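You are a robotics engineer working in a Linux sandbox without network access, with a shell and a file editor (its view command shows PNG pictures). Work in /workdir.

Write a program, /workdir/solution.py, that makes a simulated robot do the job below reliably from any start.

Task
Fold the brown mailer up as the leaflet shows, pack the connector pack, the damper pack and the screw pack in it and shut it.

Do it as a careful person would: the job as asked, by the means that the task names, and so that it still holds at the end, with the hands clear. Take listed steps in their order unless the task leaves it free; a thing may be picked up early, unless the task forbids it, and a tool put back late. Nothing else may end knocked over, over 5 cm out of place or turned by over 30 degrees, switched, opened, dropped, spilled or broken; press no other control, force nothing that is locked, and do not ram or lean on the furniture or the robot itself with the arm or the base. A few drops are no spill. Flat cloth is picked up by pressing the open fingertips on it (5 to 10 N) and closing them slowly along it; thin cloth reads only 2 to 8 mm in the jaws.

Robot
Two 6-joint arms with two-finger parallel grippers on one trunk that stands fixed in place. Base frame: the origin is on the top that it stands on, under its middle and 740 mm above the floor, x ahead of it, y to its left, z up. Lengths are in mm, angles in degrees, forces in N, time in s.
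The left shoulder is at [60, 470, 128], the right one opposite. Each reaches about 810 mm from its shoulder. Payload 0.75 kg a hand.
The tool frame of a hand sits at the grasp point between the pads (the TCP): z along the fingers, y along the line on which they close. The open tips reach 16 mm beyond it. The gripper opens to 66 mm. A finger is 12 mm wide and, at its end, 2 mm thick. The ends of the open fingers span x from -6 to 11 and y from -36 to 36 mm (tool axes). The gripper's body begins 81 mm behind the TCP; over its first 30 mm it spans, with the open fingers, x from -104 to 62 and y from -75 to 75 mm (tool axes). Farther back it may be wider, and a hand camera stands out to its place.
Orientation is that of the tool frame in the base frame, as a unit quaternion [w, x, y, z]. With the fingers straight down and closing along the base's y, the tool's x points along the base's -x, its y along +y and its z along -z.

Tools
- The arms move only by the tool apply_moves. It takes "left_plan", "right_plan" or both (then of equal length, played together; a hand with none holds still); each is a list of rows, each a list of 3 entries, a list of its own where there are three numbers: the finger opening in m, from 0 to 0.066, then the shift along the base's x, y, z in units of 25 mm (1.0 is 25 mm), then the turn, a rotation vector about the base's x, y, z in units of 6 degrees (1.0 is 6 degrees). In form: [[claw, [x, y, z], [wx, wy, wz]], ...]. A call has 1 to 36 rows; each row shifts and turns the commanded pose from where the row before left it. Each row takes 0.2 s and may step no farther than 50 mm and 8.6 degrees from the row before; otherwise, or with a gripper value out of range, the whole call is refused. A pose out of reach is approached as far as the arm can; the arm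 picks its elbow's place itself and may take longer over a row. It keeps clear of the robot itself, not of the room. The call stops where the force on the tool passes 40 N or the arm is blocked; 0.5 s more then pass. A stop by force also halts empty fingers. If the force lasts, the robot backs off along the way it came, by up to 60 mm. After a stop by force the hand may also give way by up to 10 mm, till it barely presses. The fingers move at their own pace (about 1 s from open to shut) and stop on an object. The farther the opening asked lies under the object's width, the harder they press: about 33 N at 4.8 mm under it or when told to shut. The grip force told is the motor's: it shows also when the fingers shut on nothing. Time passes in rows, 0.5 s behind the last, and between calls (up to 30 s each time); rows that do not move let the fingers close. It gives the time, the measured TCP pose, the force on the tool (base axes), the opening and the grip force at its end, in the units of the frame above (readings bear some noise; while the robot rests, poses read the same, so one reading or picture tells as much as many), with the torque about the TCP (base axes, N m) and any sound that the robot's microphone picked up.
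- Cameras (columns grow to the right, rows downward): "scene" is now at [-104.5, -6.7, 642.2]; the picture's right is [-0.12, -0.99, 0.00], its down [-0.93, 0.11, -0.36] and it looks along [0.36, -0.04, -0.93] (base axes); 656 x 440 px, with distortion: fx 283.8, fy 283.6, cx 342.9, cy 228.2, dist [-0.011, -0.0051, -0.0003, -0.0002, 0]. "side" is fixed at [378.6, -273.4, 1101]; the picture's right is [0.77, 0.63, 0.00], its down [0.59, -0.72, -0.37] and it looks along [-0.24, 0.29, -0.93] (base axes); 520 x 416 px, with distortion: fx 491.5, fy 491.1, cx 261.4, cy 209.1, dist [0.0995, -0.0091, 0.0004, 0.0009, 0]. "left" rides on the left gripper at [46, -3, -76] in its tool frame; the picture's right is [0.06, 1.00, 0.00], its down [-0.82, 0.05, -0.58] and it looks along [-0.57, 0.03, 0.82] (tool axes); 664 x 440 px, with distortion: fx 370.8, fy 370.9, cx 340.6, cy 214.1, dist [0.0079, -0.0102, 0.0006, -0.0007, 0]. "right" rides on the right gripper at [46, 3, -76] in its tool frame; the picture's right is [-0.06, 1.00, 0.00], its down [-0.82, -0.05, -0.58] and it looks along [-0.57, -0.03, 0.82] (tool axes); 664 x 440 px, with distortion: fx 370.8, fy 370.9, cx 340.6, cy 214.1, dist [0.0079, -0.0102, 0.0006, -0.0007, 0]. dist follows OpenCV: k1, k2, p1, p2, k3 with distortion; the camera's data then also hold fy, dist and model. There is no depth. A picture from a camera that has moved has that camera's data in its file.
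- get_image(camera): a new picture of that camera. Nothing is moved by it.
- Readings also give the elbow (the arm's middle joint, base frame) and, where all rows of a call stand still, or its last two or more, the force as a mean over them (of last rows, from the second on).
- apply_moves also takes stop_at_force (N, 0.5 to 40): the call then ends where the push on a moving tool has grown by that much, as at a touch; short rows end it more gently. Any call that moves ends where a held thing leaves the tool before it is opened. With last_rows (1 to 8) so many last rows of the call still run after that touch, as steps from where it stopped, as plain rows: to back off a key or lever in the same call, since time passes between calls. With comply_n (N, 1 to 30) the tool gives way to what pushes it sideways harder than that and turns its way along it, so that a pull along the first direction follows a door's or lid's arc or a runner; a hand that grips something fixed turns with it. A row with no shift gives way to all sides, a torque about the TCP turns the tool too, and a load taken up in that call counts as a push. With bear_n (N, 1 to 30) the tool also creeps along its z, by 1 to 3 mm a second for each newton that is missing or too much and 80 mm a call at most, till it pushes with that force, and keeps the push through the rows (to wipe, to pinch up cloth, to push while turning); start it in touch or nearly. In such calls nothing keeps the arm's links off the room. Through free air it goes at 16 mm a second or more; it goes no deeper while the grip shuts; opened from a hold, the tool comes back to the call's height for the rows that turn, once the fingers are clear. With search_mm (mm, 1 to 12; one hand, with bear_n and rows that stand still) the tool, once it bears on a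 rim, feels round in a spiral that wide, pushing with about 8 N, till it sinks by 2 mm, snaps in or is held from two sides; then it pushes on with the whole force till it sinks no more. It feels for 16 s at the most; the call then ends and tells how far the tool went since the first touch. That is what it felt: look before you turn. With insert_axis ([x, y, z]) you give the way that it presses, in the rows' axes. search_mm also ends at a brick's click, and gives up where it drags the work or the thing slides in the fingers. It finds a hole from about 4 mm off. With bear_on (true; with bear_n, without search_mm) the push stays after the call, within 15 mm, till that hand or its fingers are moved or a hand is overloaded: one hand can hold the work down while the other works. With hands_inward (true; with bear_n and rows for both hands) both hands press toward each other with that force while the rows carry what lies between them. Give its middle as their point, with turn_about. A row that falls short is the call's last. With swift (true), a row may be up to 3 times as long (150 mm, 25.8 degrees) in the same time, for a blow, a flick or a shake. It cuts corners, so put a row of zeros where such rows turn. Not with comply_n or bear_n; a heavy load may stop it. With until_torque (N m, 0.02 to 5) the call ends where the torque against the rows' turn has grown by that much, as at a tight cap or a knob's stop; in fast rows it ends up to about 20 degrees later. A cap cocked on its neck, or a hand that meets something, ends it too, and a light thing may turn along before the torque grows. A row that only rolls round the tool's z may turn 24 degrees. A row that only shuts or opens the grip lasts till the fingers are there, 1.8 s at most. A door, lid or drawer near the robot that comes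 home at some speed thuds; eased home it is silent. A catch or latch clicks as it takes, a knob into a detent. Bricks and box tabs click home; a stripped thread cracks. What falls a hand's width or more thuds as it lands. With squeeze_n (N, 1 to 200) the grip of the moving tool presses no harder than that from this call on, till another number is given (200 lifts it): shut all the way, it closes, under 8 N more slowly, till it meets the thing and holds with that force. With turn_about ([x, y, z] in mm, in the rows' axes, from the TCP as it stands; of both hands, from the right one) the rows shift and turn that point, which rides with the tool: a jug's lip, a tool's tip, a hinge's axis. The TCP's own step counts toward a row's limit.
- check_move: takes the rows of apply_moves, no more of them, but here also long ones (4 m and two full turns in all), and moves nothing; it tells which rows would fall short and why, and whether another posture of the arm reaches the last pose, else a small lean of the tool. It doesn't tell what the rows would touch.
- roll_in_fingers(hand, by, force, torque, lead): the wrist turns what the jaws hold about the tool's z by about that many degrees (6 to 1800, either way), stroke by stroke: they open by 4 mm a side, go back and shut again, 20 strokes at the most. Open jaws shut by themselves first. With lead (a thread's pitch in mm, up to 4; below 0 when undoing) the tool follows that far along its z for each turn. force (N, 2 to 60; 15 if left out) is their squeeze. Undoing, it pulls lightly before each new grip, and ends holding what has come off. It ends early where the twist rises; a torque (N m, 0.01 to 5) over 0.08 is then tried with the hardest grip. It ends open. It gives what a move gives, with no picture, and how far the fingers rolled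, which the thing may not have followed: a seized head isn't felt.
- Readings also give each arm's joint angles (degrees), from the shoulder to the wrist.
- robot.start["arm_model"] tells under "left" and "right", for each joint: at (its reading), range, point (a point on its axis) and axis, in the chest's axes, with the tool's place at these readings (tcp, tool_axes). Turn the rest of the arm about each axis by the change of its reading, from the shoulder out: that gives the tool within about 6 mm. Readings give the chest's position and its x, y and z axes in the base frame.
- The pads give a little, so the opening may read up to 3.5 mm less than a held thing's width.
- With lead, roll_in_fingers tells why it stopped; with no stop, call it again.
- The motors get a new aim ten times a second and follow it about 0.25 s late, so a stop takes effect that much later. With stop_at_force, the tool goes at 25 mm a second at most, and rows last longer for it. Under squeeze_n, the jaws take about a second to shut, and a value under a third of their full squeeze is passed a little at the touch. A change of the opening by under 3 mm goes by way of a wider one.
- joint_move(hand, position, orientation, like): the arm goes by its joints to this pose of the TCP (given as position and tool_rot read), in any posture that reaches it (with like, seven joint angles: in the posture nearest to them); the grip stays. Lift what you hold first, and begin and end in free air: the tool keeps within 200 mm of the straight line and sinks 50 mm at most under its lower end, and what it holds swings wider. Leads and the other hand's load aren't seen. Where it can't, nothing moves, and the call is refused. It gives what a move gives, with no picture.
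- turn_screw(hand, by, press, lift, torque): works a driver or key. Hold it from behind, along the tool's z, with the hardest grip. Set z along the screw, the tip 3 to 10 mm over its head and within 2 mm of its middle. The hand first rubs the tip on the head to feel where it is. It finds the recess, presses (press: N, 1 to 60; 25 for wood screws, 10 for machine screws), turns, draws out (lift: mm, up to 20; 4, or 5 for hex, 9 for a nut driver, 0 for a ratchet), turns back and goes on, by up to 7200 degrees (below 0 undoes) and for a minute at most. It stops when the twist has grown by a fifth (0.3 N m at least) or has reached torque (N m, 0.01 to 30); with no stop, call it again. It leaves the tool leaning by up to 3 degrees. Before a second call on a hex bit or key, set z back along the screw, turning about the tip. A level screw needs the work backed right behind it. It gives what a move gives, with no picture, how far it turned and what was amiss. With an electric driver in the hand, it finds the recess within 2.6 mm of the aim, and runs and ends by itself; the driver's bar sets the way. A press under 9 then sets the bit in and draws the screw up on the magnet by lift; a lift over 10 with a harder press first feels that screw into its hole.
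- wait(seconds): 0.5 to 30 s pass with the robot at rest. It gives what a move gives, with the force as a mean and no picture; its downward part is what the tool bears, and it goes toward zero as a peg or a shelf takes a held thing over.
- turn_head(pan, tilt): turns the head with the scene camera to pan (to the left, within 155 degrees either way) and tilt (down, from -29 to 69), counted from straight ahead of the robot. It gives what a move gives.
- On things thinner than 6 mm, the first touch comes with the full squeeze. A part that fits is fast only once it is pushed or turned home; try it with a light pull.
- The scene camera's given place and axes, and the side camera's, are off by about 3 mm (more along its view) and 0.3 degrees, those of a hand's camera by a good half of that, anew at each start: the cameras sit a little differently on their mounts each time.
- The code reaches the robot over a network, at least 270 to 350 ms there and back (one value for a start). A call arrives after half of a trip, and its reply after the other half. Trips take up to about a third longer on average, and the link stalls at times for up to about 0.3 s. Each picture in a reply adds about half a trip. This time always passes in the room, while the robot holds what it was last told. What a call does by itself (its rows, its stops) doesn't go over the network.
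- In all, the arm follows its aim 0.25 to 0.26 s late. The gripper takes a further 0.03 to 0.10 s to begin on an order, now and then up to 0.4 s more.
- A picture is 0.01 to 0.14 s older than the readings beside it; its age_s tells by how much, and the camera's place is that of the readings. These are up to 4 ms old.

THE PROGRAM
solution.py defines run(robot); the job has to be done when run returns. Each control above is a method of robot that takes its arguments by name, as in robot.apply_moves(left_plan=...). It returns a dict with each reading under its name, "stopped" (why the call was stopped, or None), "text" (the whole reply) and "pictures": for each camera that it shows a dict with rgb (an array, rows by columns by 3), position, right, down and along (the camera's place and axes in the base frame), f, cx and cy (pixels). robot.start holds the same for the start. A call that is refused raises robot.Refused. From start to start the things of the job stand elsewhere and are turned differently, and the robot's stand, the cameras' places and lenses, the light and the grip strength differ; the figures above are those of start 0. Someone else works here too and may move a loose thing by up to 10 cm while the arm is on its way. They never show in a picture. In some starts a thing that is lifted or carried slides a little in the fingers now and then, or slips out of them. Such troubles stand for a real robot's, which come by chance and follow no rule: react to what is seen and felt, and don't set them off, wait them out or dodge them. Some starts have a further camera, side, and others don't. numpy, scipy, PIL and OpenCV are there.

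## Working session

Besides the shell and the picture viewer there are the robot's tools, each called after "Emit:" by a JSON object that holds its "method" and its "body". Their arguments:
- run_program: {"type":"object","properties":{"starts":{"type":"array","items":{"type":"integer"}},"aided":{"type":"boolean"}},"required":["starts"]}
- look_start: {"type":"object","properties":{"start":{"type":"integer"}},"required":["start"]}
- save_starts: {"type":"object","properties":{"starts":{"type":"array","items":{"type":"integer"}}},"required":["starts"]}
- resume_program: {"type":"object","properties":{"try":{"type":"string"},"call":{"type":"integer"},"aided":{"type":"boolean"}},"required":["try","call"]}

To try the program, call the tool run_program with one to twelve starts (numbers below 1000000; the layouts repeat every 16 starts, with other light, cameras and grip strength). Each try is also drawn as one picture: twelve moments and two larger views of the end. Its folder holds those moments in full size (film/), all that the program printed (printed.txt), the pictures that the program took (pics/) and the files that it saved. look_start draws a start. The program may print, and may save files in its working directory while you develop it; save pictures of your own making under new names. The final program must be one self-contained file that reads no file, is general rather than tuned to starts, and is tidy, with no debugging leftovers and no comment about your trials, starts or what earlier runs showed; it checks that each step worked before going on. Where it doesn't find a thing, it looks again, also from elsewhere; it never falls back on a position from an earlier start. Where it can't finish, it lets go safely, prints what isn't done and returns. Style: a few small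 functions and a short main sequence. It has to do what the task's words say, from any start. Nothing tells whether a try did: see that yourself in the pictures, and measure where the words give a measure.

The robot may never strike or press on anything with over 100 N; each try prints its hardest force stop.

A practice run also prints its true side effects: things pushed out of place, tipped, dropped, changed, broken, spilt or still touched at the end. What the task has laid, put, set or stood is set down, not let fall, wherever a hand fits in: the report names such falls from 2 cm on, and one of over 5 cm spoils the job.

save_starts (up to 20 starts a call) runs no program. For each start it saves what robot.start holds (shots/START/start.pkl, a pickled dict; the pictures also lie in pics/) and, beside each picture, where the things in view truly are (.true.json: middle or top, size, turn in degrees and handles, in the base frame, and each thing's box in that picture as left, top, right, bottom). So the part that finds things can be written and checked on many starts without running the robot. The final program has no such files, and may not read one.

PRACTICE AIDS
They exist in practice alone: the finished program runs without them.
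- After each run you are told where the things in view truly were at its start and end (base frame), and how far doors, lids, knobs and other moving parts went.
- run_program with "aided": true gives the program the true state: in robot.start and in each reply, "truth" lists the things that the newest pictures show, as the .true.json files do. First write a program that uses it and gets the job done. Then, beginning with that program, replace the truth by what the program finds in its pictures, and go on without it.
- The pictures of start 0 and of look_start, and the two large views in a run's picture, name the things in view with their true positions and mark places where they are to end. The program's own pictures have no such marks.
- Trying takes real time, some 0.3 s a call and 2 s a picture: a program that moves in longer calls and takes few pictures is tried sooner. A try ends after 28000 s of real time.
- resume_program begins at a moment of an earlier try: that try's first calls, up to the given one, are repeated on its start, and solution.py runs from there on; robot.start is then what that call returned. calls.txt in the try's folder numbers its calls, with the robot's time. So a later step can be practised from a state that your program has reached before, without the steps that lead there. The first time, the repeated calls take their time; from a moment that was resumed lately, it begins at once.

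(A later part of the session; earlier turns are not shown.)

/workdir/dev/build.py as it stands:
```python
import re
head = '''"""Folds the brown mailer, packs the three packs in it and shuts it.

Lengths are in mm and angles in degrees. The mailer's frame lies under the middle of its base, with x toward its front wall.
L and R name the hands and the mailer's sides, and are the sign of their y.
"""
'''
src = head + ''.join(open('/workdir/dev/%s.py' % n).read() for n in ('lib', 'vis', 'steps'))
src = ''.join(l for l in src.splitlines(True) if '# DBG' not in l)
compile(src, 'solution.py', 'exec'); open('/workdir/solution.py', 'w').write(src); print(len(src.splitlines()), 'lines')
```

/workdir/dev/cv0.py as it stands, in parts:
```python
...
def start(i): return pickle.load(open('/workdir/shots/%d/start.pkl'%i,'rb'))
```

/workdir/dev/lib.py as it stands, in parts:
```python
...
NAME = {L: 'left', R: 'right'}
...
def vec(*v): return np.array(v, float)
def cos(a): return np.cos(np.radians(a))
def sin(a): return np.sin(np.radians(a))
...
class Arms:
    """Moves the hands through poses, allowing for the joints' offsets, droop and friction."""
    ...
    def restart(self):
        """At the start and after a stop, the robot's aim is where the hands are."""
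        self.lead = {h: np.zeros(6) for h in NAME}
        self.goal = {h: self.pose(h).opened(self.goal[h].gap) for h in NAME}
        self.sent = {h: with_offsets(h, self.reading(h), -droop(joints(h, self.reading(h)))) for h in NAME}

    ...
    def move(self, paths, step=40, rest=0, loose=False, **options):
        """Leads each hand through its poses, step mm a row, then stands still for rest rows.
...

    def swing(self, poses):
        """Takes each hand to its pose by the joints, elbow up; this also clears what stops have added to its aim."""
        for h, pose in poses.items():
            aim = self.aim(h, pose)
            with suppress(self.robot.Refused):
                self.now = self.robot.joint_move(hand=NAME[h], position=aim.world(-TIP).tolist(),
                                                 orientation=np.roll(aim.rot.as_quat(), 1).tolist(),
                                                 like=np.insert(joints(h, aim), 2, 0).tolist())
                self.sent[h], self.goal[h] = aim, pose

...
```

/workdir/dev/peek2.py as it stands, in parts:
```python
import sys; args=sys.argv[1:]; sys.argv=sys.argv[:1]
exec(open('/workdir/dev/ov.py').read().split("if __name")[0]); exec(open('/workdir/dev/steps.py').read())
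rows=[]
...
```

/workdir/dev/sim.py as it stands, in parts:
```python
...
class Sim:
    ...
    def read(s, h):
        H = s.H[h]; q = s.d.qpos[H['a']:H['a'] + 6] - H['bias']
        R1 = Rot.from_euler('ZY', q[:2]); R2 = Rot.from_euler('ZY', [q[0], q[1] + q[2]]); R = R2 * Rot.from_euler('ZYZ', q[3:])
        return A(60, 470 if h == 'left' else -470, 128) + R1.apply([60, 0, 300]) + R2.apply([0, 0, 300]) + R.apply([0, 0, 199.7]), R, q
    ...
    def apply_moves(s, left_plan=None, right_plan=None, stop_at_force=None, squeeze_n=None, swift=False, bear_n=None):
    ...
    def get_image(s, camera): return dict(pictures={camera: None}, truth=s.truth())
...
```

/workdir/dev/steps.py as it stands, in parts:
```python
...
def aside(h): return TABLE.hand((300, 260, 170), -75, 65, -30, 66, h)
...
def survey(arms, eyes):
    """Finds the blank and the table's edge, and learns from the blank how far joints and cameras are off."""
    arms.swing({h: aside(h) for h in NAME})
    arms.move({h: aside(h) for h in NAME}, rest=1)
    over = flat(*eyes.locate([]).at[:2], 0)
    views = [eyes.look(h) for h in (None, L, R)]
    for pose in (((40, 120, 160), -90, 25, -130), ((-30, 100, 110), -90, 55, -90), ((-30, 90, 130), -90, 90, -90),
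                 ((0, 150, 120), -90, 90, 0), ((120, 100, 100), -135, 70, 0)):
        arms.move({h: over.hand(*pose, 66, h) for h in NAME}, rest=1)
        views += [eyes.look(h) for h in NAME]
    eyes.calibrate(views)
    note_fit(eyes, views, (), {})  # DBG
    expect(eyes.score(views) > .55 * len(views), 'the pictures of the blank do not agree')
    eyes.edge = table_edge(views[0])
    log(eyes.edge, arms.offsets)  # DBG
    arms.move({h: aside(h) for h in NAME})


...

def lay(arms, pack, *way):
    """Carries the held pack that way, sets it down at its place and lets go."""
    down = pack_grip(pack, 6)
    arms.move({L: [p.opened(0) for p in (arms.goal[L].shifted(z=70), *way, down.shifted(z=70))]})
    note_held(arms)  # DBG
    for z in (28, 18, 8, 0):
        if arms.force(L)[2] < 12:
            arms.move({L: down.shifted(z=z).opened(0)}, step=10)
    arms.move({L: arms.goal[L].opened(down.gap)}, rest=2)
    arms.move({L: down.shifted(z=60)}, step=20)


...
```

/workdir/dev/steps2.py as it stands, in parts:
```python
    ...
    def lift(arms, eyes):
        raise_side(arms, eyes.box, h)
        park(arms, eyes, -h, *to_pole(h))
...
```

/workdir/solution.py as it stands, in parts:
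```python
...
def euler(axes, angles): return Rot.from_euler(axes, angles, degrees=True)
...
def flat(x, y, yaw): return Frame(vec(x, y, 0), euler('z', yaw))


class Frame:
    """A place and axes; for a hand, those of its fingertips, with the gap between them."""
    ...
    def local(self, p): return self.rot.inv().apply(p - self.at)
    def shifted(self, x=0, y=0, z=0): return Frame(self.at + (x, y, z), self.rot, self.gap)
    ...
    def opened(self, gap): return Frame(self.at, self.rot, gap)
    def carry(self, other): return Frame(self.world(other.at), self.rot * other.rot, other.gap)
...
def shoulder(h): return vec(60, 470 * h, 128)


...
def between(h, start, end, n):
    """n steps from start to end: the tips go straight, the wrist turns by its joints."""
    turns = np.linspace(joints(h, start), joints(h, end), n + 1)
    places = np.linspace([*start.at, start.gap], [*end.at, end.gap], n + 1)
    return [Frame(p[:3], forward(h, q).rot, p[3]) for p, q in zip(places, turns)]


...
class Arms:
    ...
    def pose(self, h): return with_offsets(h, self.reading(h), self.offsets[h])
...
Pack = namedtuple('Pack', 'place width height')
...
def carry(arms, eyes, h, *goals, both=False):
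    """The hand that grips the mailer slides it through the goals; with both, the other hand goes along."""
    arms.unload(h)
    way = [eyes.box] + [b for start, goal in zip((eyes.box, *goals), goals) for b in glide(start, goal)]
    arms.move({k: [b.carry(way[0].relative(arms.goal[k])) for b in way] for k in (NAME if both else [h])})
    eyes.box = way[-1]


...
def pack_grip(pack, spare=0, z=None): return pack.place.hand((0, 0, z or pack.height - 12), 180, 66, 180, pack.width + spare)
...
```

```bash
cd /workdir && python - <<'E'
p='dev/lib.py'; s=open(p).read()
old="    def swing(self, poses):\n"
new='''    def bend_elbows(self):
        """Turns a stretched arm's hand about the elbow, which might otherwise fold backward."""
        for name in NAME.values():
            waist, _, _, elbow, *_ = self.now[name + '_joint angles']
            if elbow < 20:
                plan = {name + '_plan': [[.066, [0, 0, 0], vec(-sin(waist), cos(waist), 0).tolist()]] * 4}
                self.now = self.robot.apply_moves(**plan, turn_about=(vec(*self.now[name + '_elbow']) - self.now[name + '_position']).tolist())
                self.restart()

'''+old
assert s.count(old)==1
open(p,'w').write(s.replace(old,new))
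p='dev/steps.py'; s=open(p).read()
old="    arms.swing({h: aside(h) for h in NAME})\n"
assert s.count(old)==1
open(p,'w').write(s.replace(old,"    arms.bend_elbows()\n"+old))
E
cat > dev/probe_elbow.py <<'E'


def run(robot):
    arms = Arms(robot)
    print(robot.start['right_position'], robot.start['right_joint angles'])
    for name in ('apply_moves', 'joint_move'):
        def wrap(f=getattr(robot, name), name=name):
            def g(**k):
                n = f(**k)
                print(name, str(n['stopped'])[:60], 'OOR' * ('out of reach' in n['text']), n['right_position'], n['right_joint angles'], n['left_position'])
                return n
            return g
        setattr(robot, name, wrap())
    arms.bend_elbows()
    arms.swing({h: aside(h) for h in NAME})
    arms.move({h: aside(h) for h in NAME}, rest=1)
E
python dev/build.py && cat dev/probe_elbow.py >> solution.py
```

```text
923 lines
```

Emit:
{"method": "resume_program", "body": {"try": "083_start89", "call": 1}}

```text
start 89: the program ran to its end; ended at 9 s after 4 calls; force stops 0; side effects: none; picture: runs/087_start89/film.png
truly, at the start (base frame, mm): brown mailer middle [175.0, -96.0, 2.0], turned 64.0 degrees; connector pack middle [141.0, 306.0, 28.0], turned 81.0 degrees; brown mailer inside top [171.0, -94.0, 3.0], turned 64.0 degrees; damper pack middle [219.0, 295.0, 23.0], turned 86.0 degrees; screw pack middle [63.0, 317.0, 22.0], turned 76.0 degrees; brown mailer right front ear middle [308.0, -26.0, 2.0], turned to -0.0 degrees (shut 90.0, open 0.0); brown mailer right wall top middle [247.0, 52.0, 2.0], turned to 0.0 degrees (shut 90.0, open 0.0); brown mailer right outer wall middle [232.0, 21.0, 2.0], turned to -0.0 degrees (shut 90.0, open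 0.0); brown mailer right inner wall middle [262.0, 83.0, 2.0], turned to 0.0 degrees (shut 90.0, open 0.0); brown mailer right back ear middle [148.0, 52.0, 2.0], turned to 0.0 degrees (shut 90.0, open 0.0); brown mailer front wall middle [256.0, -136.0, 2.0], turned to 0.0 degrees (shut 90.0, open 0.0); brown mailer back wall middle [93.0, -56.0, 2.0], turned to -0.0 degrees (shut 90.0, open 0.0); brown mailer right lid wing middle [61.0, 82.0, 2.0], turned to 0.0 degrees (shut 90.0, open 0.0); brown mailer left front ear middle [202.0, -244.0, 2.0], turned to -0.0 degrees (shut 90.0, open 0.0); brown mailer lid middle [14.0, -17.0, 2.0], turned to -0.0 degrees (shut 90.0, open 0.0); parts board middle [138.0, 306.0, 6.0], turned 82.0 degrees
truly, at the end (base frame, mm): brown mailer middle [175.0, -96.0, 2.0], turned 64.0 degrees; connector pack middle [141.0, 306.0, 28.0], turned 81.0 degrees; brown mailer inside top [171.0, -94.0, 3.0], turned 64.0 degrees; damper pack middle [219.0, 295.0, 23.0], turned 86.0 degrees; screw pack middle [63.0, 317.0, 22.0], turned 76.0 degrees; brown mailer left front ear middle [202.0, -244.0, 2.0], turned to -0.0 degrees (shut 90.0, open 0.0); brown mailer front wall middle [256.0, -136.0, 2.0], turned to 0.0 degrees (shut 90.0, open 0.0); parts board middle [138.0, 306.0, 6.0], turned 82.0 degrees; brown mailer right inner wall middle [262.0, 83.0, 2.0], turned to 0.0 degrees (shut 90.0, open 0.0); brown mailer left outer wall middle [118.0, -213.0, 2.0], turned to -0.0 degrees (shut 90.0, open 0.0); brown mailer left wall top middle [102.0, -244.0, 2.0], turned to 0.0 degrees (shut 90.0, open 0.0); brown mailer left inner wall middle [87.0, -275.0, 2.0], turned to 0.0 degrees (shut 90.0, open 0.0); brown mailer right wall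 top middle [247.0, 52.0, 2.0], turned to 0.0 degrees (shut 90.0, open 0.0); brown mailer right front ear middle [308.0, -26.0, 2.0], turned to -0.0 degrees (shut 90.0, open 0.0); brown mailer right outer wall middle [232.0, 21.0, 2.0], turned to -0.0 degrees (shut 90.0, open 0.0); brown mailer right back ear middle [148.0, 52.0, 2.0], turned to 0.0 degrees (shut 90.0, open 0.0)
truly, parts that move: brown mailer right front ear turns from 90 (shut) to 0 (open) degrees: -0 at the start, -0 to -0 on the way, -0 at the end; brown mailer right wall top turns from 90 (shut) to 0 (open) degrees: 0 at the start, 0 to 0 on the way, 0 at the end; brown mailer right outer wall turns from 90 (shut) to 0 (open) degrees: -0 at the start, -0 to -0 on the way, -0 at the end; brown mailer right inner wall turns from 90 (shut) to 0 (open) degrees: 0 at the start, 0 to 0 on the way, 0 at the end; brown mailer right back ear turns from 90 (shut) to 0 (open) degrees: 0 at the start, 0 to 0 on the way, 0 at the end; brown mailer front wall turns from 90 (shut) to 0 (open) degrees: 0 at the start, 0 to 0 on the way, 0 at the end; brown mailer back wall turns from 90 (shut) to 0 (open) degrees: -0 at the start, -0 to -0 on the way, -0 at the end; brown mailer right lid wing turns from 90 (shut) to 0 (open) degrees: 0 at the start, 0 to 0 on the way, 0 at the end
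[287.1, 14.9, 206.6] [64.9, 52.1, 0.0, 9.9, 0.1, 118.7, 64.5]
apply_moves None  [266.9, -26.5, 95.9] [65.0, 52.5, 0.0, 34.8, 0.0, 117.7, 64.4] [302.7, 264.6, 185.7]
joint_move None  [266.6, -27.6, 94.2] [65.0, 52.5, 0.0, 35.4, 0.0, 117.6, 64.4] [302.6, 264.7, 185.6]
joint_move None  [301.8, -262.6, 185.5] [29.7, -18.3, 0.0, 120.7, 20.0, 61.6, -22.5] [302.4, 264.6, 185.5]
apply_moves None  [302.0, -262.6, 185.8] [29.7, -18.5, 0.0, 120.8, 20.1, 61.3, -22.7] [302.3, 264.7, 185.5]
```

Emit:
{"method": "resume_program", "body": {"try": "083_start89", "call": 3}}

```text
start 89: the program ran to its end; ended at 14 s after 4 calls; force stops 0; side effects: none; picture: runs/088_start89/film.png
truly, at the start (base frame, mm): brown mailer middle [175.0, -96.0, 2.0], turned 64.0 degrees; connector pack middle [141.0, 306.0, 28.0], turned 81.0 degrees; brown mailer inside top [171.0, -94.0, 3.0], turned 64.0 degrees; damper pack middle [219.0, 295.0, 23.0], turned 86.0 degrees; screw pack middle [63.0, 317.0, 22.0], turned 76.0 degrees; brown mailer right front ear middle [308.0, -26.0, 2.0], turned to -0.0 degrees (shut 90.0, open 0.0); brown mailer right wall top middle [247.0, 52.0, 2.0], turned to 0.0 degrees (shut 90.0, open 0.0); brown mailer right outer wall middle [232.0, 21.0, 2.0], turned to -0.0 degrees (shut 90.0, open 0.0); brown mailer right inner wall middle [262.0, 83.0, 2.0], turned to 0.0 degrees (shut 90.0, open 0.0); brown mailer right back ear middle [148.0, 52.0, 2.0], turned to 0.0 degrees (shut 90.0, open 0.0); brown mailer front wall middle [256.0, -136.0, 2.0], turned to 0.0 degrees (shut 90.0, open 0.0); brown mailer back wall middle [93.0, -56.0, 2.0], turned to -0.0 degrees (shut 90.0, open 0.0); brown mailer right lid wing middle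 [61.0, 82.0, 2.0], turned to 0.0 degrees (shut 90.0, open 0.0); brown mailer left front ear middle [202.0, -244.0, 2.0], turned to -0.0 degrees (shut 90.0, open 0.0); brown mailer lid middle [14.0, -17.0, 2.0], turned to -0.0 degrees (shut 90.0, open 0.0); parts board middle [138.0, 306.0, 6.0], turned 82.0 degrees
truly, at the end (base frame, mm): brown mailer middle [175.0, -96.0, 2.0], turned 64.0 degrees; connector pack middle [141.0, 306.0, 28.0], turned 81.0 degrees; brown mailer inside top [171.0, -94.0, 3.0], turned 64.0 degrees; damper pack middle [219.0, 295.0, 23.0], turned 86.0 degrees; screw pack middle [63.0, 317.0, 22.0], turned 76.0 degrees; brown mailer left front ear middle [202.0, -244.0, 2.0], turned to -0.0 degrees (shut 90.0, open 0.0); brown mailer front wall middle [256.0, -136.0, 2.0], turned to 0.0 degrees (shut 90.0, open 0.0); parts board middle [138.0, 306.0, 6.0], turned 82.0 degrees; brown mailer right inner wall middle [262.0, 83.0, 2.0], turned to 0.0 degrees (shut 90.0, open 0.0); brown mailer left outer wall middle [118.0, -213.0, 2.0], turned to -0.0 degrees (shut 90.0, open 0.0); brown mailer left wall top middle [102.0, -244.0, 2.0], turned to 0.0 degrees (shut 90.0, open 0.0); brown mailer left inner wall middle [87.0, -275.0, 2.0], turned to 0.0 degrees (shut 90.0, open 0.0); brown mailer right wall top middle [247.0, 52.0, 2.0], turned to 0.0 degrees (shut 90.0, open 0.0); brown mailer right front ear middle [308.0, -26.0, 2.0], turned to -0.0 degrees (shut 90.0, open 0.0); brown mailer right outer wall middle [232.0, 21.0, 2.0], turned to -0.0 degrees (shut 90.0, open 0.0); brown mailer right back ear middle [148.0, 52.0, 2.0], turned to 0.0 degrees (shut 90.0, open 0.0)
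truly, parts that move: brown mailer right front ear turns from 90 (shut) to 0 (open) degrees: -0 at the start, -0 to -0 on the way, -0 at the end; brown mailer right wall top turns from 90 (shut) to 0 (open) degrees: 0 at the start, 0 to 0 on the way, 0 at the end; brown mailer right outer wall turns from 90 (shut) to 0 (open) degrees: -0 at the start, -0 to -0 on the way, -0 at the end; brown mailer right inner wall turns from 90 (shut) to 0 (open) degrees: 0 at the start, 0 to 0 on the way, 0 at the end; brown mailer right back ear turns from 90 (shut) to 0 (open) degrees: 0 at the start, 0 to 0 on the way, 0 at the end; brown mailer front wall turns from 90 (shut) to 0 (open) degrees: 0 at the start, 0 to 0 on the way, 0 at the end; brown mailer back wall turns from 90 (shut) to 0 (open) degrees: -0 at the start, -0 to -0 on the way, -0 at the end; brown mailer right lid wing turns from 90 (shut) to 0 (open) degrees: 0 at the start, 0 to 0 on the way, 0 at the end
[435.1, -123.3, 251.1] [37.0, 51.8, 0.0, 2.0, 18.6, 126.7, 4.9]
apply_moves None  [413.3, -139.7, 161.3] [37.1, 49.8, 0.0, 28.5, 18.1, 124.9, 4.2] [302.6, 264.8, 185.6]
joint_move None  [412.3, -139.9, 160.4] [37.1, 49.8, 0.0, 28.7, 18.3, 125.0, 4.2] [302.6, 264.8, 185.6]
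joint_move None  [302.2, -262.5, 186.4] [29.7, -18.3, 0.0, 120.6, 20.0, 61.6, -22.4] [302.3, 264.6, 185.6]
apply_moves None  [301.9, -262.6, 185.7] [29.7, -18.4, 0.0, 120.8, 20.0, 61.5, -22.4] [302.2, 264.6, 185.6]
```

```bash
cd /workdir && cat dev/real.py; grep -n "DBG" dev/steps.py | cut -c1-220 | tail -20; sed -n 248,275p runs/083_start113/calls.txt; ls runs/083_start113/pics | grep png | tail -34 | tr '\n' ' '
```

```text
"""real.py first last [run folder with st<first>.pkl] [K=V ...]"""
import sys, base64, pickle, glob
a, b = int(sys.argv[1]), int(sys.argv[2]); rest = sys.argv[3:]; saved = ''
if a:
    d = sorted(glob.glob('/workdir/runs/%s*' % rest.pop(0)))[0]; raw = open('%s/st%d.pkl' % (d, a), 'rb').read(); saved = base64.b64encode(raw).decode(); print('resume', d.split('/')[-1], 'call', pickle.loads(raw)[2])
src = ''.join(open('/workdir/dev/%s.py' % n).read() for n in ('lib', 'dbg', 'vis', 'steps'))
open('/workdir/solution.py', 'w').write(src + '\n' + '\n'.join(rest) + '\ndef run(robot): run_steps(robot, %d, %d, %r)\n' % (a, b, saved))
27:    note_fit(eyes, views, (), {})  # DBG
30:    log(eyes.edge, arms.offsets)  # DBG
171:        log('  short %.1f' % short)  # DBG
177:    log('  box', eyes.mailer['place'])  # DBG
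288:    log('  floor', pack.place.at)  # DBG
298:    note_held(arms)  # DBG
385:    snap(arms, 'tuck')  # DBG
387:    snap(arms, 'tuck')  # DBG
425:            log('RETRY', problem)  # DBG
248 447.8 s apply_moves
249 448.3 s get_image
250 449.8 s apply_moves
251 450.2 s get_image
252 454.7 s apply_moves
253 455.8 s apply_moves
254 456.8 s apply_moves
255 457.9 s apply_moves
256 460.3 s apply_moves
257 460.7 s get_image
258 461.2 s get_image
259 467.9 s apply_moves
260 469.7 s apply_moves
261 471.0 s apply_moves
262 472.2 s apply_moves
263 473.3 s apply_moves
264 475.4 s apply_moves
265 477.1 s apply_moves
266 478.7 s apply_moves
267 479.1 s get_image
268 483.2 s apply_moves
269 483.6 s get_image
270 484.2 s get_image
271 485.0 s get_image
272 485.6 s get_image
273 487.1 s apply_moves
274 487.5 s get_image
275 491.1 s apply_moves
276_scene.png 277_right.png 279_scene.png 281_left.png 283_left.png 289_scene.png 290_right.png 299_left.png 301_scene.png 302_right.png 303_scene.png 304_right.png 306_scene.png 308_left.png 310_left.png 315_scene.png 316_right.png 324_left.png 326_scene.png 327_right.png 328_scene.png 329_left.png 330_right.png 339_scene.png 340_right.png 353_scene.png 354_left.png 355_right.png 357_scene.png 358_left.png 359_right.png 384_scene.png 385_left.png 386_right.png 
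```

View /workdir/shots/1009/pics/000_side.png

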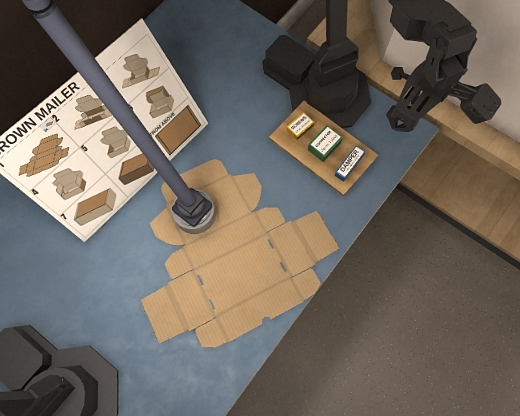

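```bash
cd /workdir && sed -n 275,292p runs/083_start113/calls.txt; python dev/build.py; cat >> solution.py <<'E'


def run(robot):
    arms = Arms(robot)
    def show():
        n = arms.now
        print(n['left_position'], n['left_joint angles'], n['left_wrist_force'], n['left_finger_gap'], n['left_tool_rot'])
        robot.get_image(camera='left')
        robot.get_image(camera='scene')
    show()
    g = arms.goal[L].opened(0)
    for z in (15, 30, 45, 60, 70):
        arms.move({L: g.shifted(z=z)})
        show()
    box = flat(210, -20, 35)
    laid = Pack(box.carry(Frame(vec(-3, 54, 5), euler('x', 8))), 40, 20)
    entry = np.clip(box.local(g.at), (0, -90, 100), (25, 140, 100)) - (0, 54, 0)
    end = pack_grip(laid).shifted(*box.rot.apply(entry)).opened(0)
    for p in between(L, arms.goal[L], end, 6)[1:]:
        arms.move({L: p})
        show()
E
```

```text
275 491.1 s apply_moves
276 491.5 s get_image
277 493.0 s apply_moves
278 493.4 s get_image
279 497.8 s apply_moves
280 498.9 s apply_moves
281 500.0 s apply_moves
282 502.6 s apply_moves
283 503.0 s get_image
284 503.5 s get_image
285 509.8 s apply_moves
286 511.7 s apply_moves
287 513.0 s apply_moves
288 514.2 s apply_moves
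289 516.3 s apply_moves
290 517.7 s apply_moves
291 519.2 s apply_moves
292 519.5 s get_image
923 lines
```

Emit:
{"method": "resume_program", "body": {"try": "083_start113", "call": 282}}

```text
start 113: the program ran to its end; ended at 530 s after 35 calls; force stops 0; side effects: sp screw is still touched; picture: runs/089_start113/film.png
truly, at the start (base frame, mm): brown mailer middle [180.0, -43.0, 2.0], turned 66.0 degrees; connector pack middle [141.0, 334.0, 28.0], turned 86.0 degrees; brown mailer inside top [177.0, -41.0, 3.0], turned 66.0 degrees; damper pack middle [220.0, 330.0, 23.0], turned 91.0 degrees; screw pack middle [62.0, 338.0, 22.0], turned 81.0 degrees; parts board middle [138.0, 334.0, 6.0], turned 87.0 degrees; brown mailer right inner wall middle [262.0, 139.0, 2.0], turned to 0.0 degrees (shut 90.0, open 0.0); brown mailer right wall top middle [248.0, 107.0, 2.0], turned to 0.0 degrees (shut 90.0, open 0.0); brown mailer right outer wall middle [233.0, 76.0, 2.0], turned to -0.0 degrees (shut 90.0, open 0.0); brown mailer right back ear middle [149.0, 104.0, 2.0], turned to 0.0 degrees (shut 90.0, open 0.0); brown mailer right front ear middle [311.0, 31.0, 2.0], turned to -0.0 degrees (shut 90.0, open 0.0); brown mailer left front ear middle [212.0, -190.0, 2.0], turned to -0.0 degrees (shut 90.0, open 0.0); brown mailer right lid wing middle [61.0, 132.0, 2.0], turned to 0.0 degrees (shut 90.0, open 0.0); brown mailer left inner wall middle [98.0, -225.0, 2.0], turned to 0.0 degrees (shut 90.0, open 0.0)
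truly, at the end (base frame, mm): brown mailer middle [217.0, -17.0, 2.0], turned 126.0 degrees; connector pack middle [238.0, -59.0, 19.0], turned -143.0 degrees; brown mailer inside top [213.0, -20.0, 3.0], turned 126.0 degrees; damper pack middle [207.0, -16.0, 14.0], turned -144.0 degrees; screw pack middle [149.0, 100.0, 116.0], turned -147.0 degrees; brown mailer right wall top middle [161.0, 60.0, 64.0], turned to 93.2 degrees (shut 90.0, open 0.0); brown mailer right lid wing middle [91.0, 28.0, 121.0], turned to -1.2 degrees (shut 90.0, open 0.0); brown mailer right front ear middle [189.0, 80.0, 33.0], turned to 89.5 degrees (shut 90.0, open 0.0); brown mailer right outer wall middle [159.0, 63.0, 33.0], turned to 89.6 degrees (shut 90.0, open 0.0); brown mailer right inner wall middle [164.0, 57.0, 33.0], turned to 86.1 degrees (shut 90.0, open 0.0); brown mailer right back ear middle [134.0, 41.0, 32.0], turned to 89.5 degrees (shut 90.0, open 0.0); brown mailer left lid wing middle [220.0, -151.0, 121.0], turned to 0.7 degrees (shut 90.0, open 0.0); brown mailer lid middle [155.0, -61.0, 120.0], turned to -13.4 degrees (shut 90.0, open 0.0); brown mailer front wall middle [266.0, 18.0, 33.0], turned to 87.2 degrees (shut 90.0, open 0.0); brown mailer back wall middle [168.0, -52.0, 33.0], turned to 88.6 degrees (shut 90.0, open 0.0); brown mailer tuck flap middle [138.0, -74.0, 202.0], turned to 0.2 degrees (shut 90.0, open 0.0)
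truly, parts that move: brown mailer right inner wall turns from 90 (shut) to 0 (open) degrees: 0 at the start, 0 to 104 on the way, 86.1 at the end; brown mailer right wall top turns from 90 (shut) to 0 (open) degrees: 0 at the start, 0 to 99.3 on the way, 93.2 at the end; brown mailer right outer wall turns from 90 (shut) to 0 (open) degrees: -0 at the start, -0.8 to 90.5 on the way, 89.6 at the end; brown mailer right back ear turns from 90 (shut) to 0 (open) degrees: 0 at the start, -2.2 to 143 on the way, 89.5 at the end; brown mailer right front ear turns from 90 (shut) to 0 (open) degrees: -0 at the start, -1.2 to 162.9 on the way, 89.5 at the end; brown mailer left front ear turns from 90 (shut) to 0 (open) degrees: -0 at the start, -1.3 to 161.6 on the way, 89.5 at the end; brown mailer right lid wing turns from 90 (shut) to 0 (open) degrees: 0 at the start, -1.9 to 0.4 on the way, -1.2 at the end; brown mailer left inner wall turns from 90 (shut) to 0 (open) degrees: 0 at the start, 0 to 102 on the way, 86 at the end
[67.4, 325.5, 35.9] [93.2, -8.1, 0.0, 144.1, -4.8, 68.2, -6.2] [0.3, 0.7, -0.8] 38.9 [-0.128, 0.76, 0.615, 0.169]
[72.8, 322.0, 51.5] [92.8, -10.7, 0.0, 142.6, -6.1, 71.7, -7.4] [9.6, -1.7, -7.4] 38.9 [-0.118, 0.767, 0.607, 0.172]
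[76.6, 321.5, 66.0] [92.2, -13.0, 0.0, 141.2, -6.6, 75.2, -8.7] [9.2, -2.8, -7.2] 38.9 [-0.117, 0.77, 0.603, 0.173]
[77.3, 321.7, 81.2] [92.2, -15.3, 0.0, 139.7, -6.7, 78.9, -9.0] [10.2, -3.1, -7.8] 39.1 [-0.115, 0.77, 0.603, 0.174]
[77.7, 321.7, 96.6] [92.1, -17.2, 0.0, 137.9, -6.7, 82.7, -9.4] [9.7, -2.5, -6.8] 39.1 [-0.116, 0.769, 0.604, 0.175]
[77.2, 322.0, 106.4] [92.1, -18.4, 0.0, 136.8, -6.5, 85.0, -9.4] [9.2, -2.9, -7.8] 39.1 [-0.116, 0.767, 0.607, 0.174]
[84.1, 286.5, 110.1] [83.8, -13.2, 0.0, 130.4, -1.2, 83.7, 4.9] [-0.6, 2.2, -1.0] 39.1 [-0.122, 0.627, 0.758, 0.134]
[101.2, 249.8, 113.9] [76.5, -8.1, 0.0, 123.8, 3.2, 82.7, 19.4] [-0.1, 2.1, 0.5] 39.1 [-0.127, 0.464, 0.871, 0.101]
[116.8, 213.3, 117.8] [71.2, -3.2, 0.0, 117.5, 8.4, 81.9, 35.8] [0.0, 2.2, -0.6] 39.1 [-0.14, 0.281, 0.947, 0.071]
[132.7, 177.5, 121.1] [67.0, 1.4, 0.0, 111.6, 13.9, 80.8, 52.9] [-1.8, 3.3, -0.2] 39.1 [-0.16, 0.088, 0.982, 0.045]
[145.1, 143.8, 124.9] [64.2, 4.8, 0.0, 106.9, 19.4, 78.7, 71.9] [-1.8, 2.6, -1.5] 39.1 [-0.183, -0.113, 0.976, 0.023]
[157.6, 108.6, 126.7] [62.1, 8.2, 0.0, 103.0, 25.5, 75.4, 90.5] [-1.7, 1.9, -0.2] 39.1 [-0.217, -0.305, 0.927, 0.005]
```

```bash
cd /workdir && python - <<'E'
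import glob,cv2,numpy as np
d=sorted(glob.glob('runs/*_start113'))[-1]; print(d)
ims=[cv2.resize(cv2.imread(f),(400,265)) for f in sorted(glob.glob(d+'/pics/*_left.png'))[-12:]]
ims=[np.uint8(255*(i/255.)**.6) for i in ims]
cv2.imwrite('/tmp/lift.png',np.vstack([np.hstack(ims[i:i+4]) for i in range(0,12,4)]))
E
```

```text
runs/089_start113
```

View /tmp/lift.png

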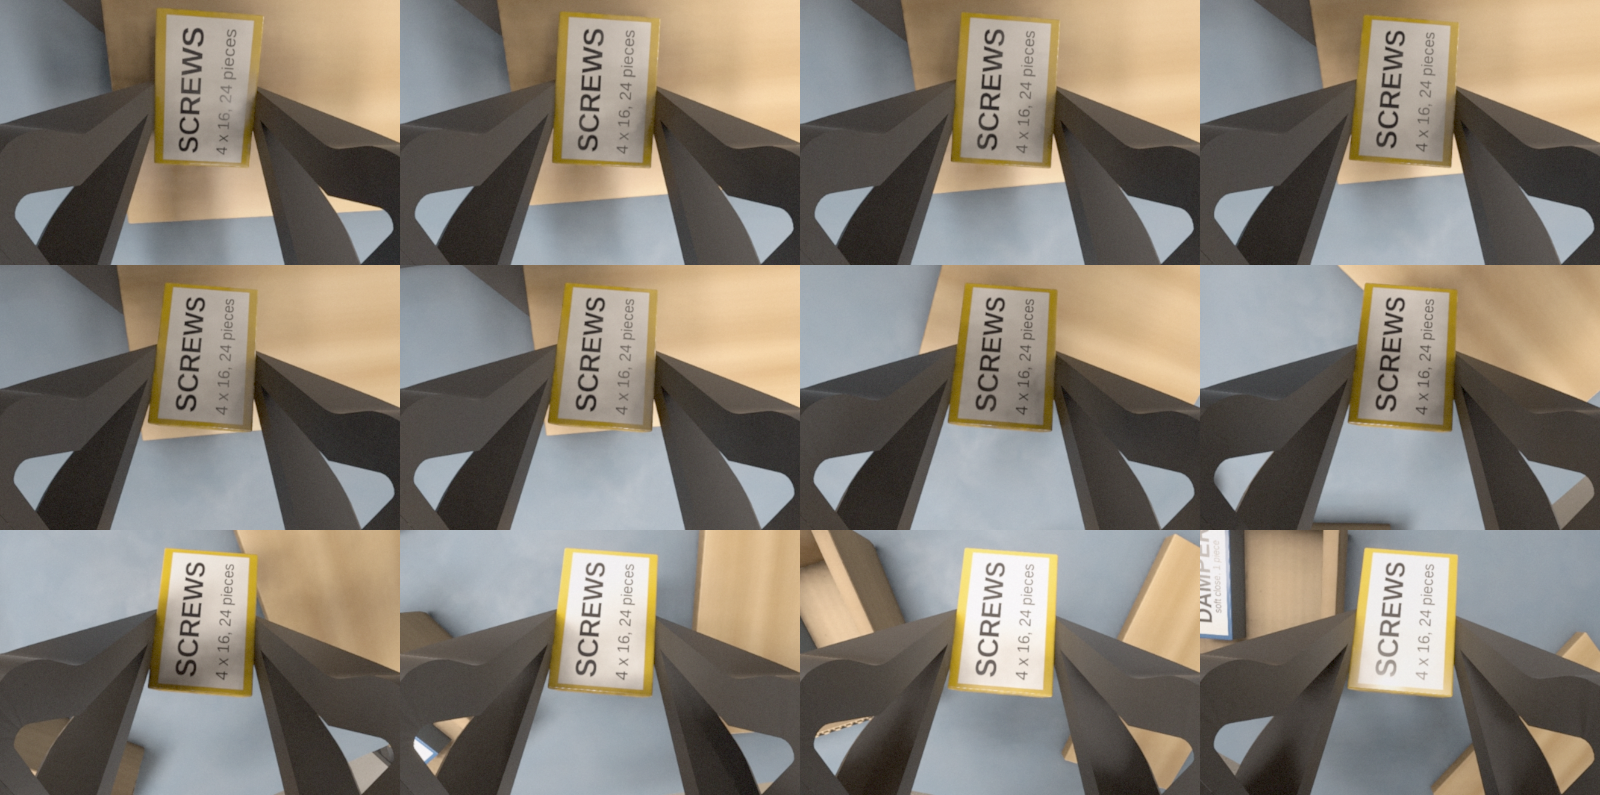

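```bash
cd /workdir && python - <<'E'
p='dev/steps.py'; s=open(p).read()
old="def lay(arms, pack, *way):\n"
new='''def lifted(pose):
    """The pose raised, and drawn clear of the left arm's base."""
    out = (pose.at - shoulder(L))[:2]
    return pose.shifted(*out * max(0, 190 / np.linalg.norm(out) - 1), 70)


'''+old
assert s.count(old)==1
s=s.replace(old,new)
old="(arms.goal[L].shifted(z=70), *way, down.shifted(z=70))"
assert s.count(old)==1
s=s.replace(old,"(lifted(arms.goal[L]), *way, lifted(down))")
open(p,'w').write(s)
E
python dev/build.py; cat >> solution.py <<'E'


def run(robot):
    arms = Arms(robot)
    def show():
        n = arms.now
        print(n['left_position'], n['left_wrist_force'], n['left_finger_gap'])
        robot.get_image(camera='left')
    show()
    g = arms.goal[L].opened(0)
    for p in between(L, g, lifted(g), 7)[1:]:
        arms.move({L: p})
        show()
E
```

```text
929 lines
```

Emit:
{"method": "resume_program", "body": {"try": "083_start113", "call": 282}}

```text
start 113: the program ran to its end; ended at 515 s after 15 calls; force stops 0; side effects: sp screw is still touched; picture: runs/090_start113/film.png
truly, at the start (base frame, mm): brown mailer middle [180.0, -43.0, 2.0], turned 66.0 degrees; connector pack middle [141.0, 334.0, 28.0], turned 86.0 degrees; brown mailer inside top [177.0, -41.0, 3.0], turned 66.0 degrees; damper pack middle [220.0, 330.0, 23.0], turned 91.0 degrees; screw pack middle [62.0, 338.0, 22.0], turned 81.0 degrees; parts board middle [138.0, 334.0, 6.0], turned 87.0 degrees; brown mailer right inner wall middle [262.0, 139.0, 2.0], turned to 0.0 degrees (shut 90.0, open 0.0); brown mailer right wall top middle [248.0, 107.0, 2.0], turned to 0.0 degrees (shut 90.0, open 0.0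); brown mailer right outer wall middle [233.0, 76.0, 2.0], turned to -0.0 degrees (shut 90.0, open 0.0); brown mailer right back ear middle [149.0, 104.0, 2.0], turned to 0.0 degrees (shut 90.0, open 0.0); brown mailer right front ear middle [311.0, 31.0, 2.0], turned to -0.0 degrees (shut 90.0, open 0.0); brown mailer left front ear middle [212.0, -190.0, 2.0], turned to -0.0 degrees (shut 90.0, open 0.0); brown mailer right lid wing middle [61.0, 132.0, 2.0], turned to 0.0 degrees (shut 90.0, open 0.0); brown mailer left inner wall middle [98.0, -225.0, 2.0], turned to 0.0 degrees (shut 90.0, open 0.0)
truly, at the end (base frame, mm): brown mailer middle [217.0, -17.0, 2.0], turned 126.0 degrees; connector pack middle [238.0, -59.0, 19.0], turned -143.0 degrees; brown mailer inside top [213.0, -20.0, 3.0], turned 126.0 degrees; damper pack middle [207.0, -16.0, 14.0], turned -144.0 degrees; screw pack middle [68.0, 279.0, 92.0], turned 81.0 degrees; parts board middle [138.0, 334.0, 6.0], turned 87.0 degrees; brown mailer left lid wing middle [220.0, -151.0, 121.0], turned to 0.7 degrees (shut 90.0, open 0.0); brown mailer left wall top middle [272.0, -95.0, 64.0], turned to 93.3 degrees (shut 90.0, open 0.0); brown mailer left outer wall middle [274.0, -97.0, 33.0], turned to 89.6 degrees (shut 90.0, open 0.0); brown mailer left inner wall middle [270.0, -92.0, 33.0], turned to 86.0 degrees (shut 90.0, open 0.0); brown mailer right wall top middle [161.0, 60.0, 64.0], turned to 93.2 degrees (shut 90.0, open 0.0); brown mailer right front ear middle [189.0, 80.0, 33.0], turned to 89.5 degrees (shut 90.0, open 0.0); brown mailer right outer wall middle [159.0, 63.0, 33.0], turned to 89.6 degrees (shut 90.0, open 0.0); brown mailer right lid wing middle [91.0, 28.0,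 121.0], turned to -1.2 degrees (shut 90.0, open 0.0); brown mailer right inner wall middle [164.0, 57.0, 33.0], turned to 86.1 degrees (shut 90.0, open 0.0); brown mailer tuck flap middle [138.0, -74.0, 202.0], turned to 0.2 degrees (shut 90.0, open 0.0)
truly, parts that move: brown mailer right inner wall turns from 90 (shut) to 0 (open) degrees: 0 at the start, 0 to 86.1 on the way, 86.1 at the end; brown mailer right wall top turns from 90 (shut) to 0 (open) degrees: 0 at the start, 0 to 93.2 on the way, 93.2 at the end; brown mailer right outer wall turns from 90 (shut) to 0 (open) degrees: -0 at the start, -0 to 89.6 on the way, 89.6 at the end; brown mailer right back ear turns from 90 (shut) to 0 (open) degrees: 0 at the start, 0 to 0 on the way, 0 at the end; brown mailer right front ear turns from 90 (shut) to 0 (open) degrees: -0 at the start, -0 to 89.5 on the way, 89.5 at the end; brown mailer left front ear turns from 90 (shut) to 0 (open) degrees: -0 at the start, -0 to -0 on the way, -0 at the end; brown mailer right lid wing turns from 90 (shut) to 0 (open) degrees: 0 at the start, -1.2 to 0 on the way, -1.2 at the end; brown mailer left inner wall turns from 90 (shut) to 0 (open) degrees: 0 at the start, 0 to 86 on the way, 86 at the end
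[67.4, 325.5, 35.9] [0.3, 0.7, -0.8] 38.9
[68.3, 317.4, 46.3] [0.5, 0.2, -2.2] 38.9
[68.9, 308.4, 56.9] [-0.2, -0.1, -2.1] 38.9
[70.0, 300.2, 66.6] [-0.4, -0.2, -2.4] 38.9
[70.2, 292.2, 77.0] [0.6, 0.4, -2.9] 38.9
[71.9, 284.4, 87.4] [0.5, 1.5, -1.6] 38.9
[72.5, 277.1, 96.6] [-0.3, 0.9, -0.4] 38.9
[72.8, 268.9, 106.2] [0.1, 1.7, -1.2] 38.9
```

```bash
cd /workdir && python dev/build.py && python - <<'E'
import glob,cv2,numpy as np
d=sorted(glob.glob('runs/*_start113'))[-1]; print(d)
ims=[cv2.resize(cv2.imread(f),(300,200)) for f in sorted(glob.glob(d+'/pics/*_left.png'))[-8:]]
ims=[np.uint8(255*(i/255.)**.6) for i in ims]
cv2.imwrite('/tmp/lift.png',np.vstack([np.hstack(ims[i:i+4]) for i in range(0,8,4)]))
E
```

```text
929 lines
runs/090_start113
```

View /tmp/lift.png

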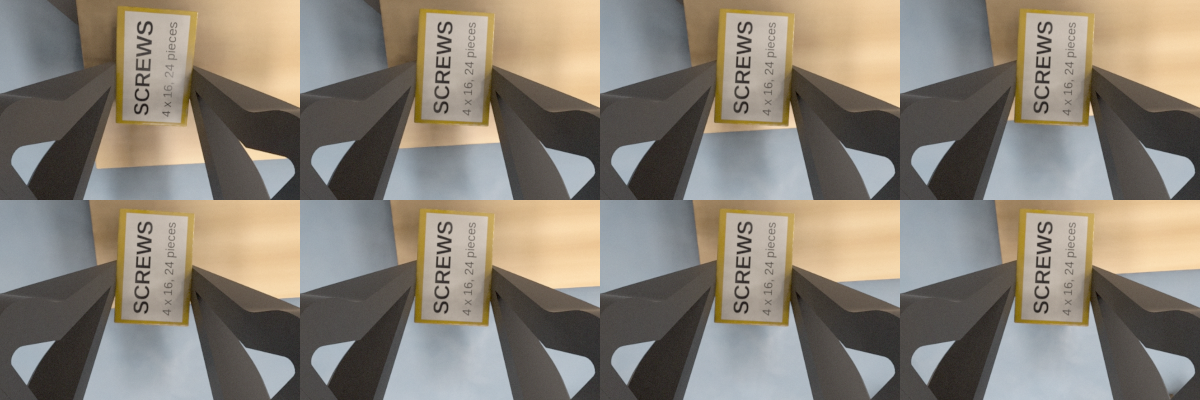

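```bash
cd /workdir && diff dev/final_083.py solution.py; grep -c "^def run" solution.py; md5sum solution.py
```

```text
163a164,172
>     def bend_elbows(self):
>         """Turns a stretched arm's hand about the elbow, which might otherwise fold backward."""
>         for name in NAME.values():
>             waist, _, _, elbow, *_ = self.now[name + '_joint angles']
>             if elbow < 20:
>                 plan = {name + '_plan': [[.066, [0, 0, 0], vec(-sin(waist), cos(waist), 0).tolist()]] * 4}
>                 self.now = self.robot.apply_moves(**plan, turn_about=(vec(*self.now[name + '_elbow']) - self.now[name + '_position']).tolist())
>                 self.restart()
> 
497a507
>     arms.bend_elbows()
768a779,784
> def lifted(pose):
>     """The pose raised, and drawn clear of the left arm's base."""
>     out = (pose.at - shoulder(L))[:2]
>     return pose.shifted(*out * max(0, 190 / np.linalg.norm(out) - 1), 70)
> 
> 
772c788
<     arms.move({L: [p.opened(0) for p in (arms.goal[L].shifted(z=70), *way, down.shifted(z=70))]})
---
>     arms.move({L: [p.opened(0) for p in (lifted(arms.goal[L]), *way, lifted(down))]})
1
a733042b51473a06304aefd0bc09f363  solution.py
```

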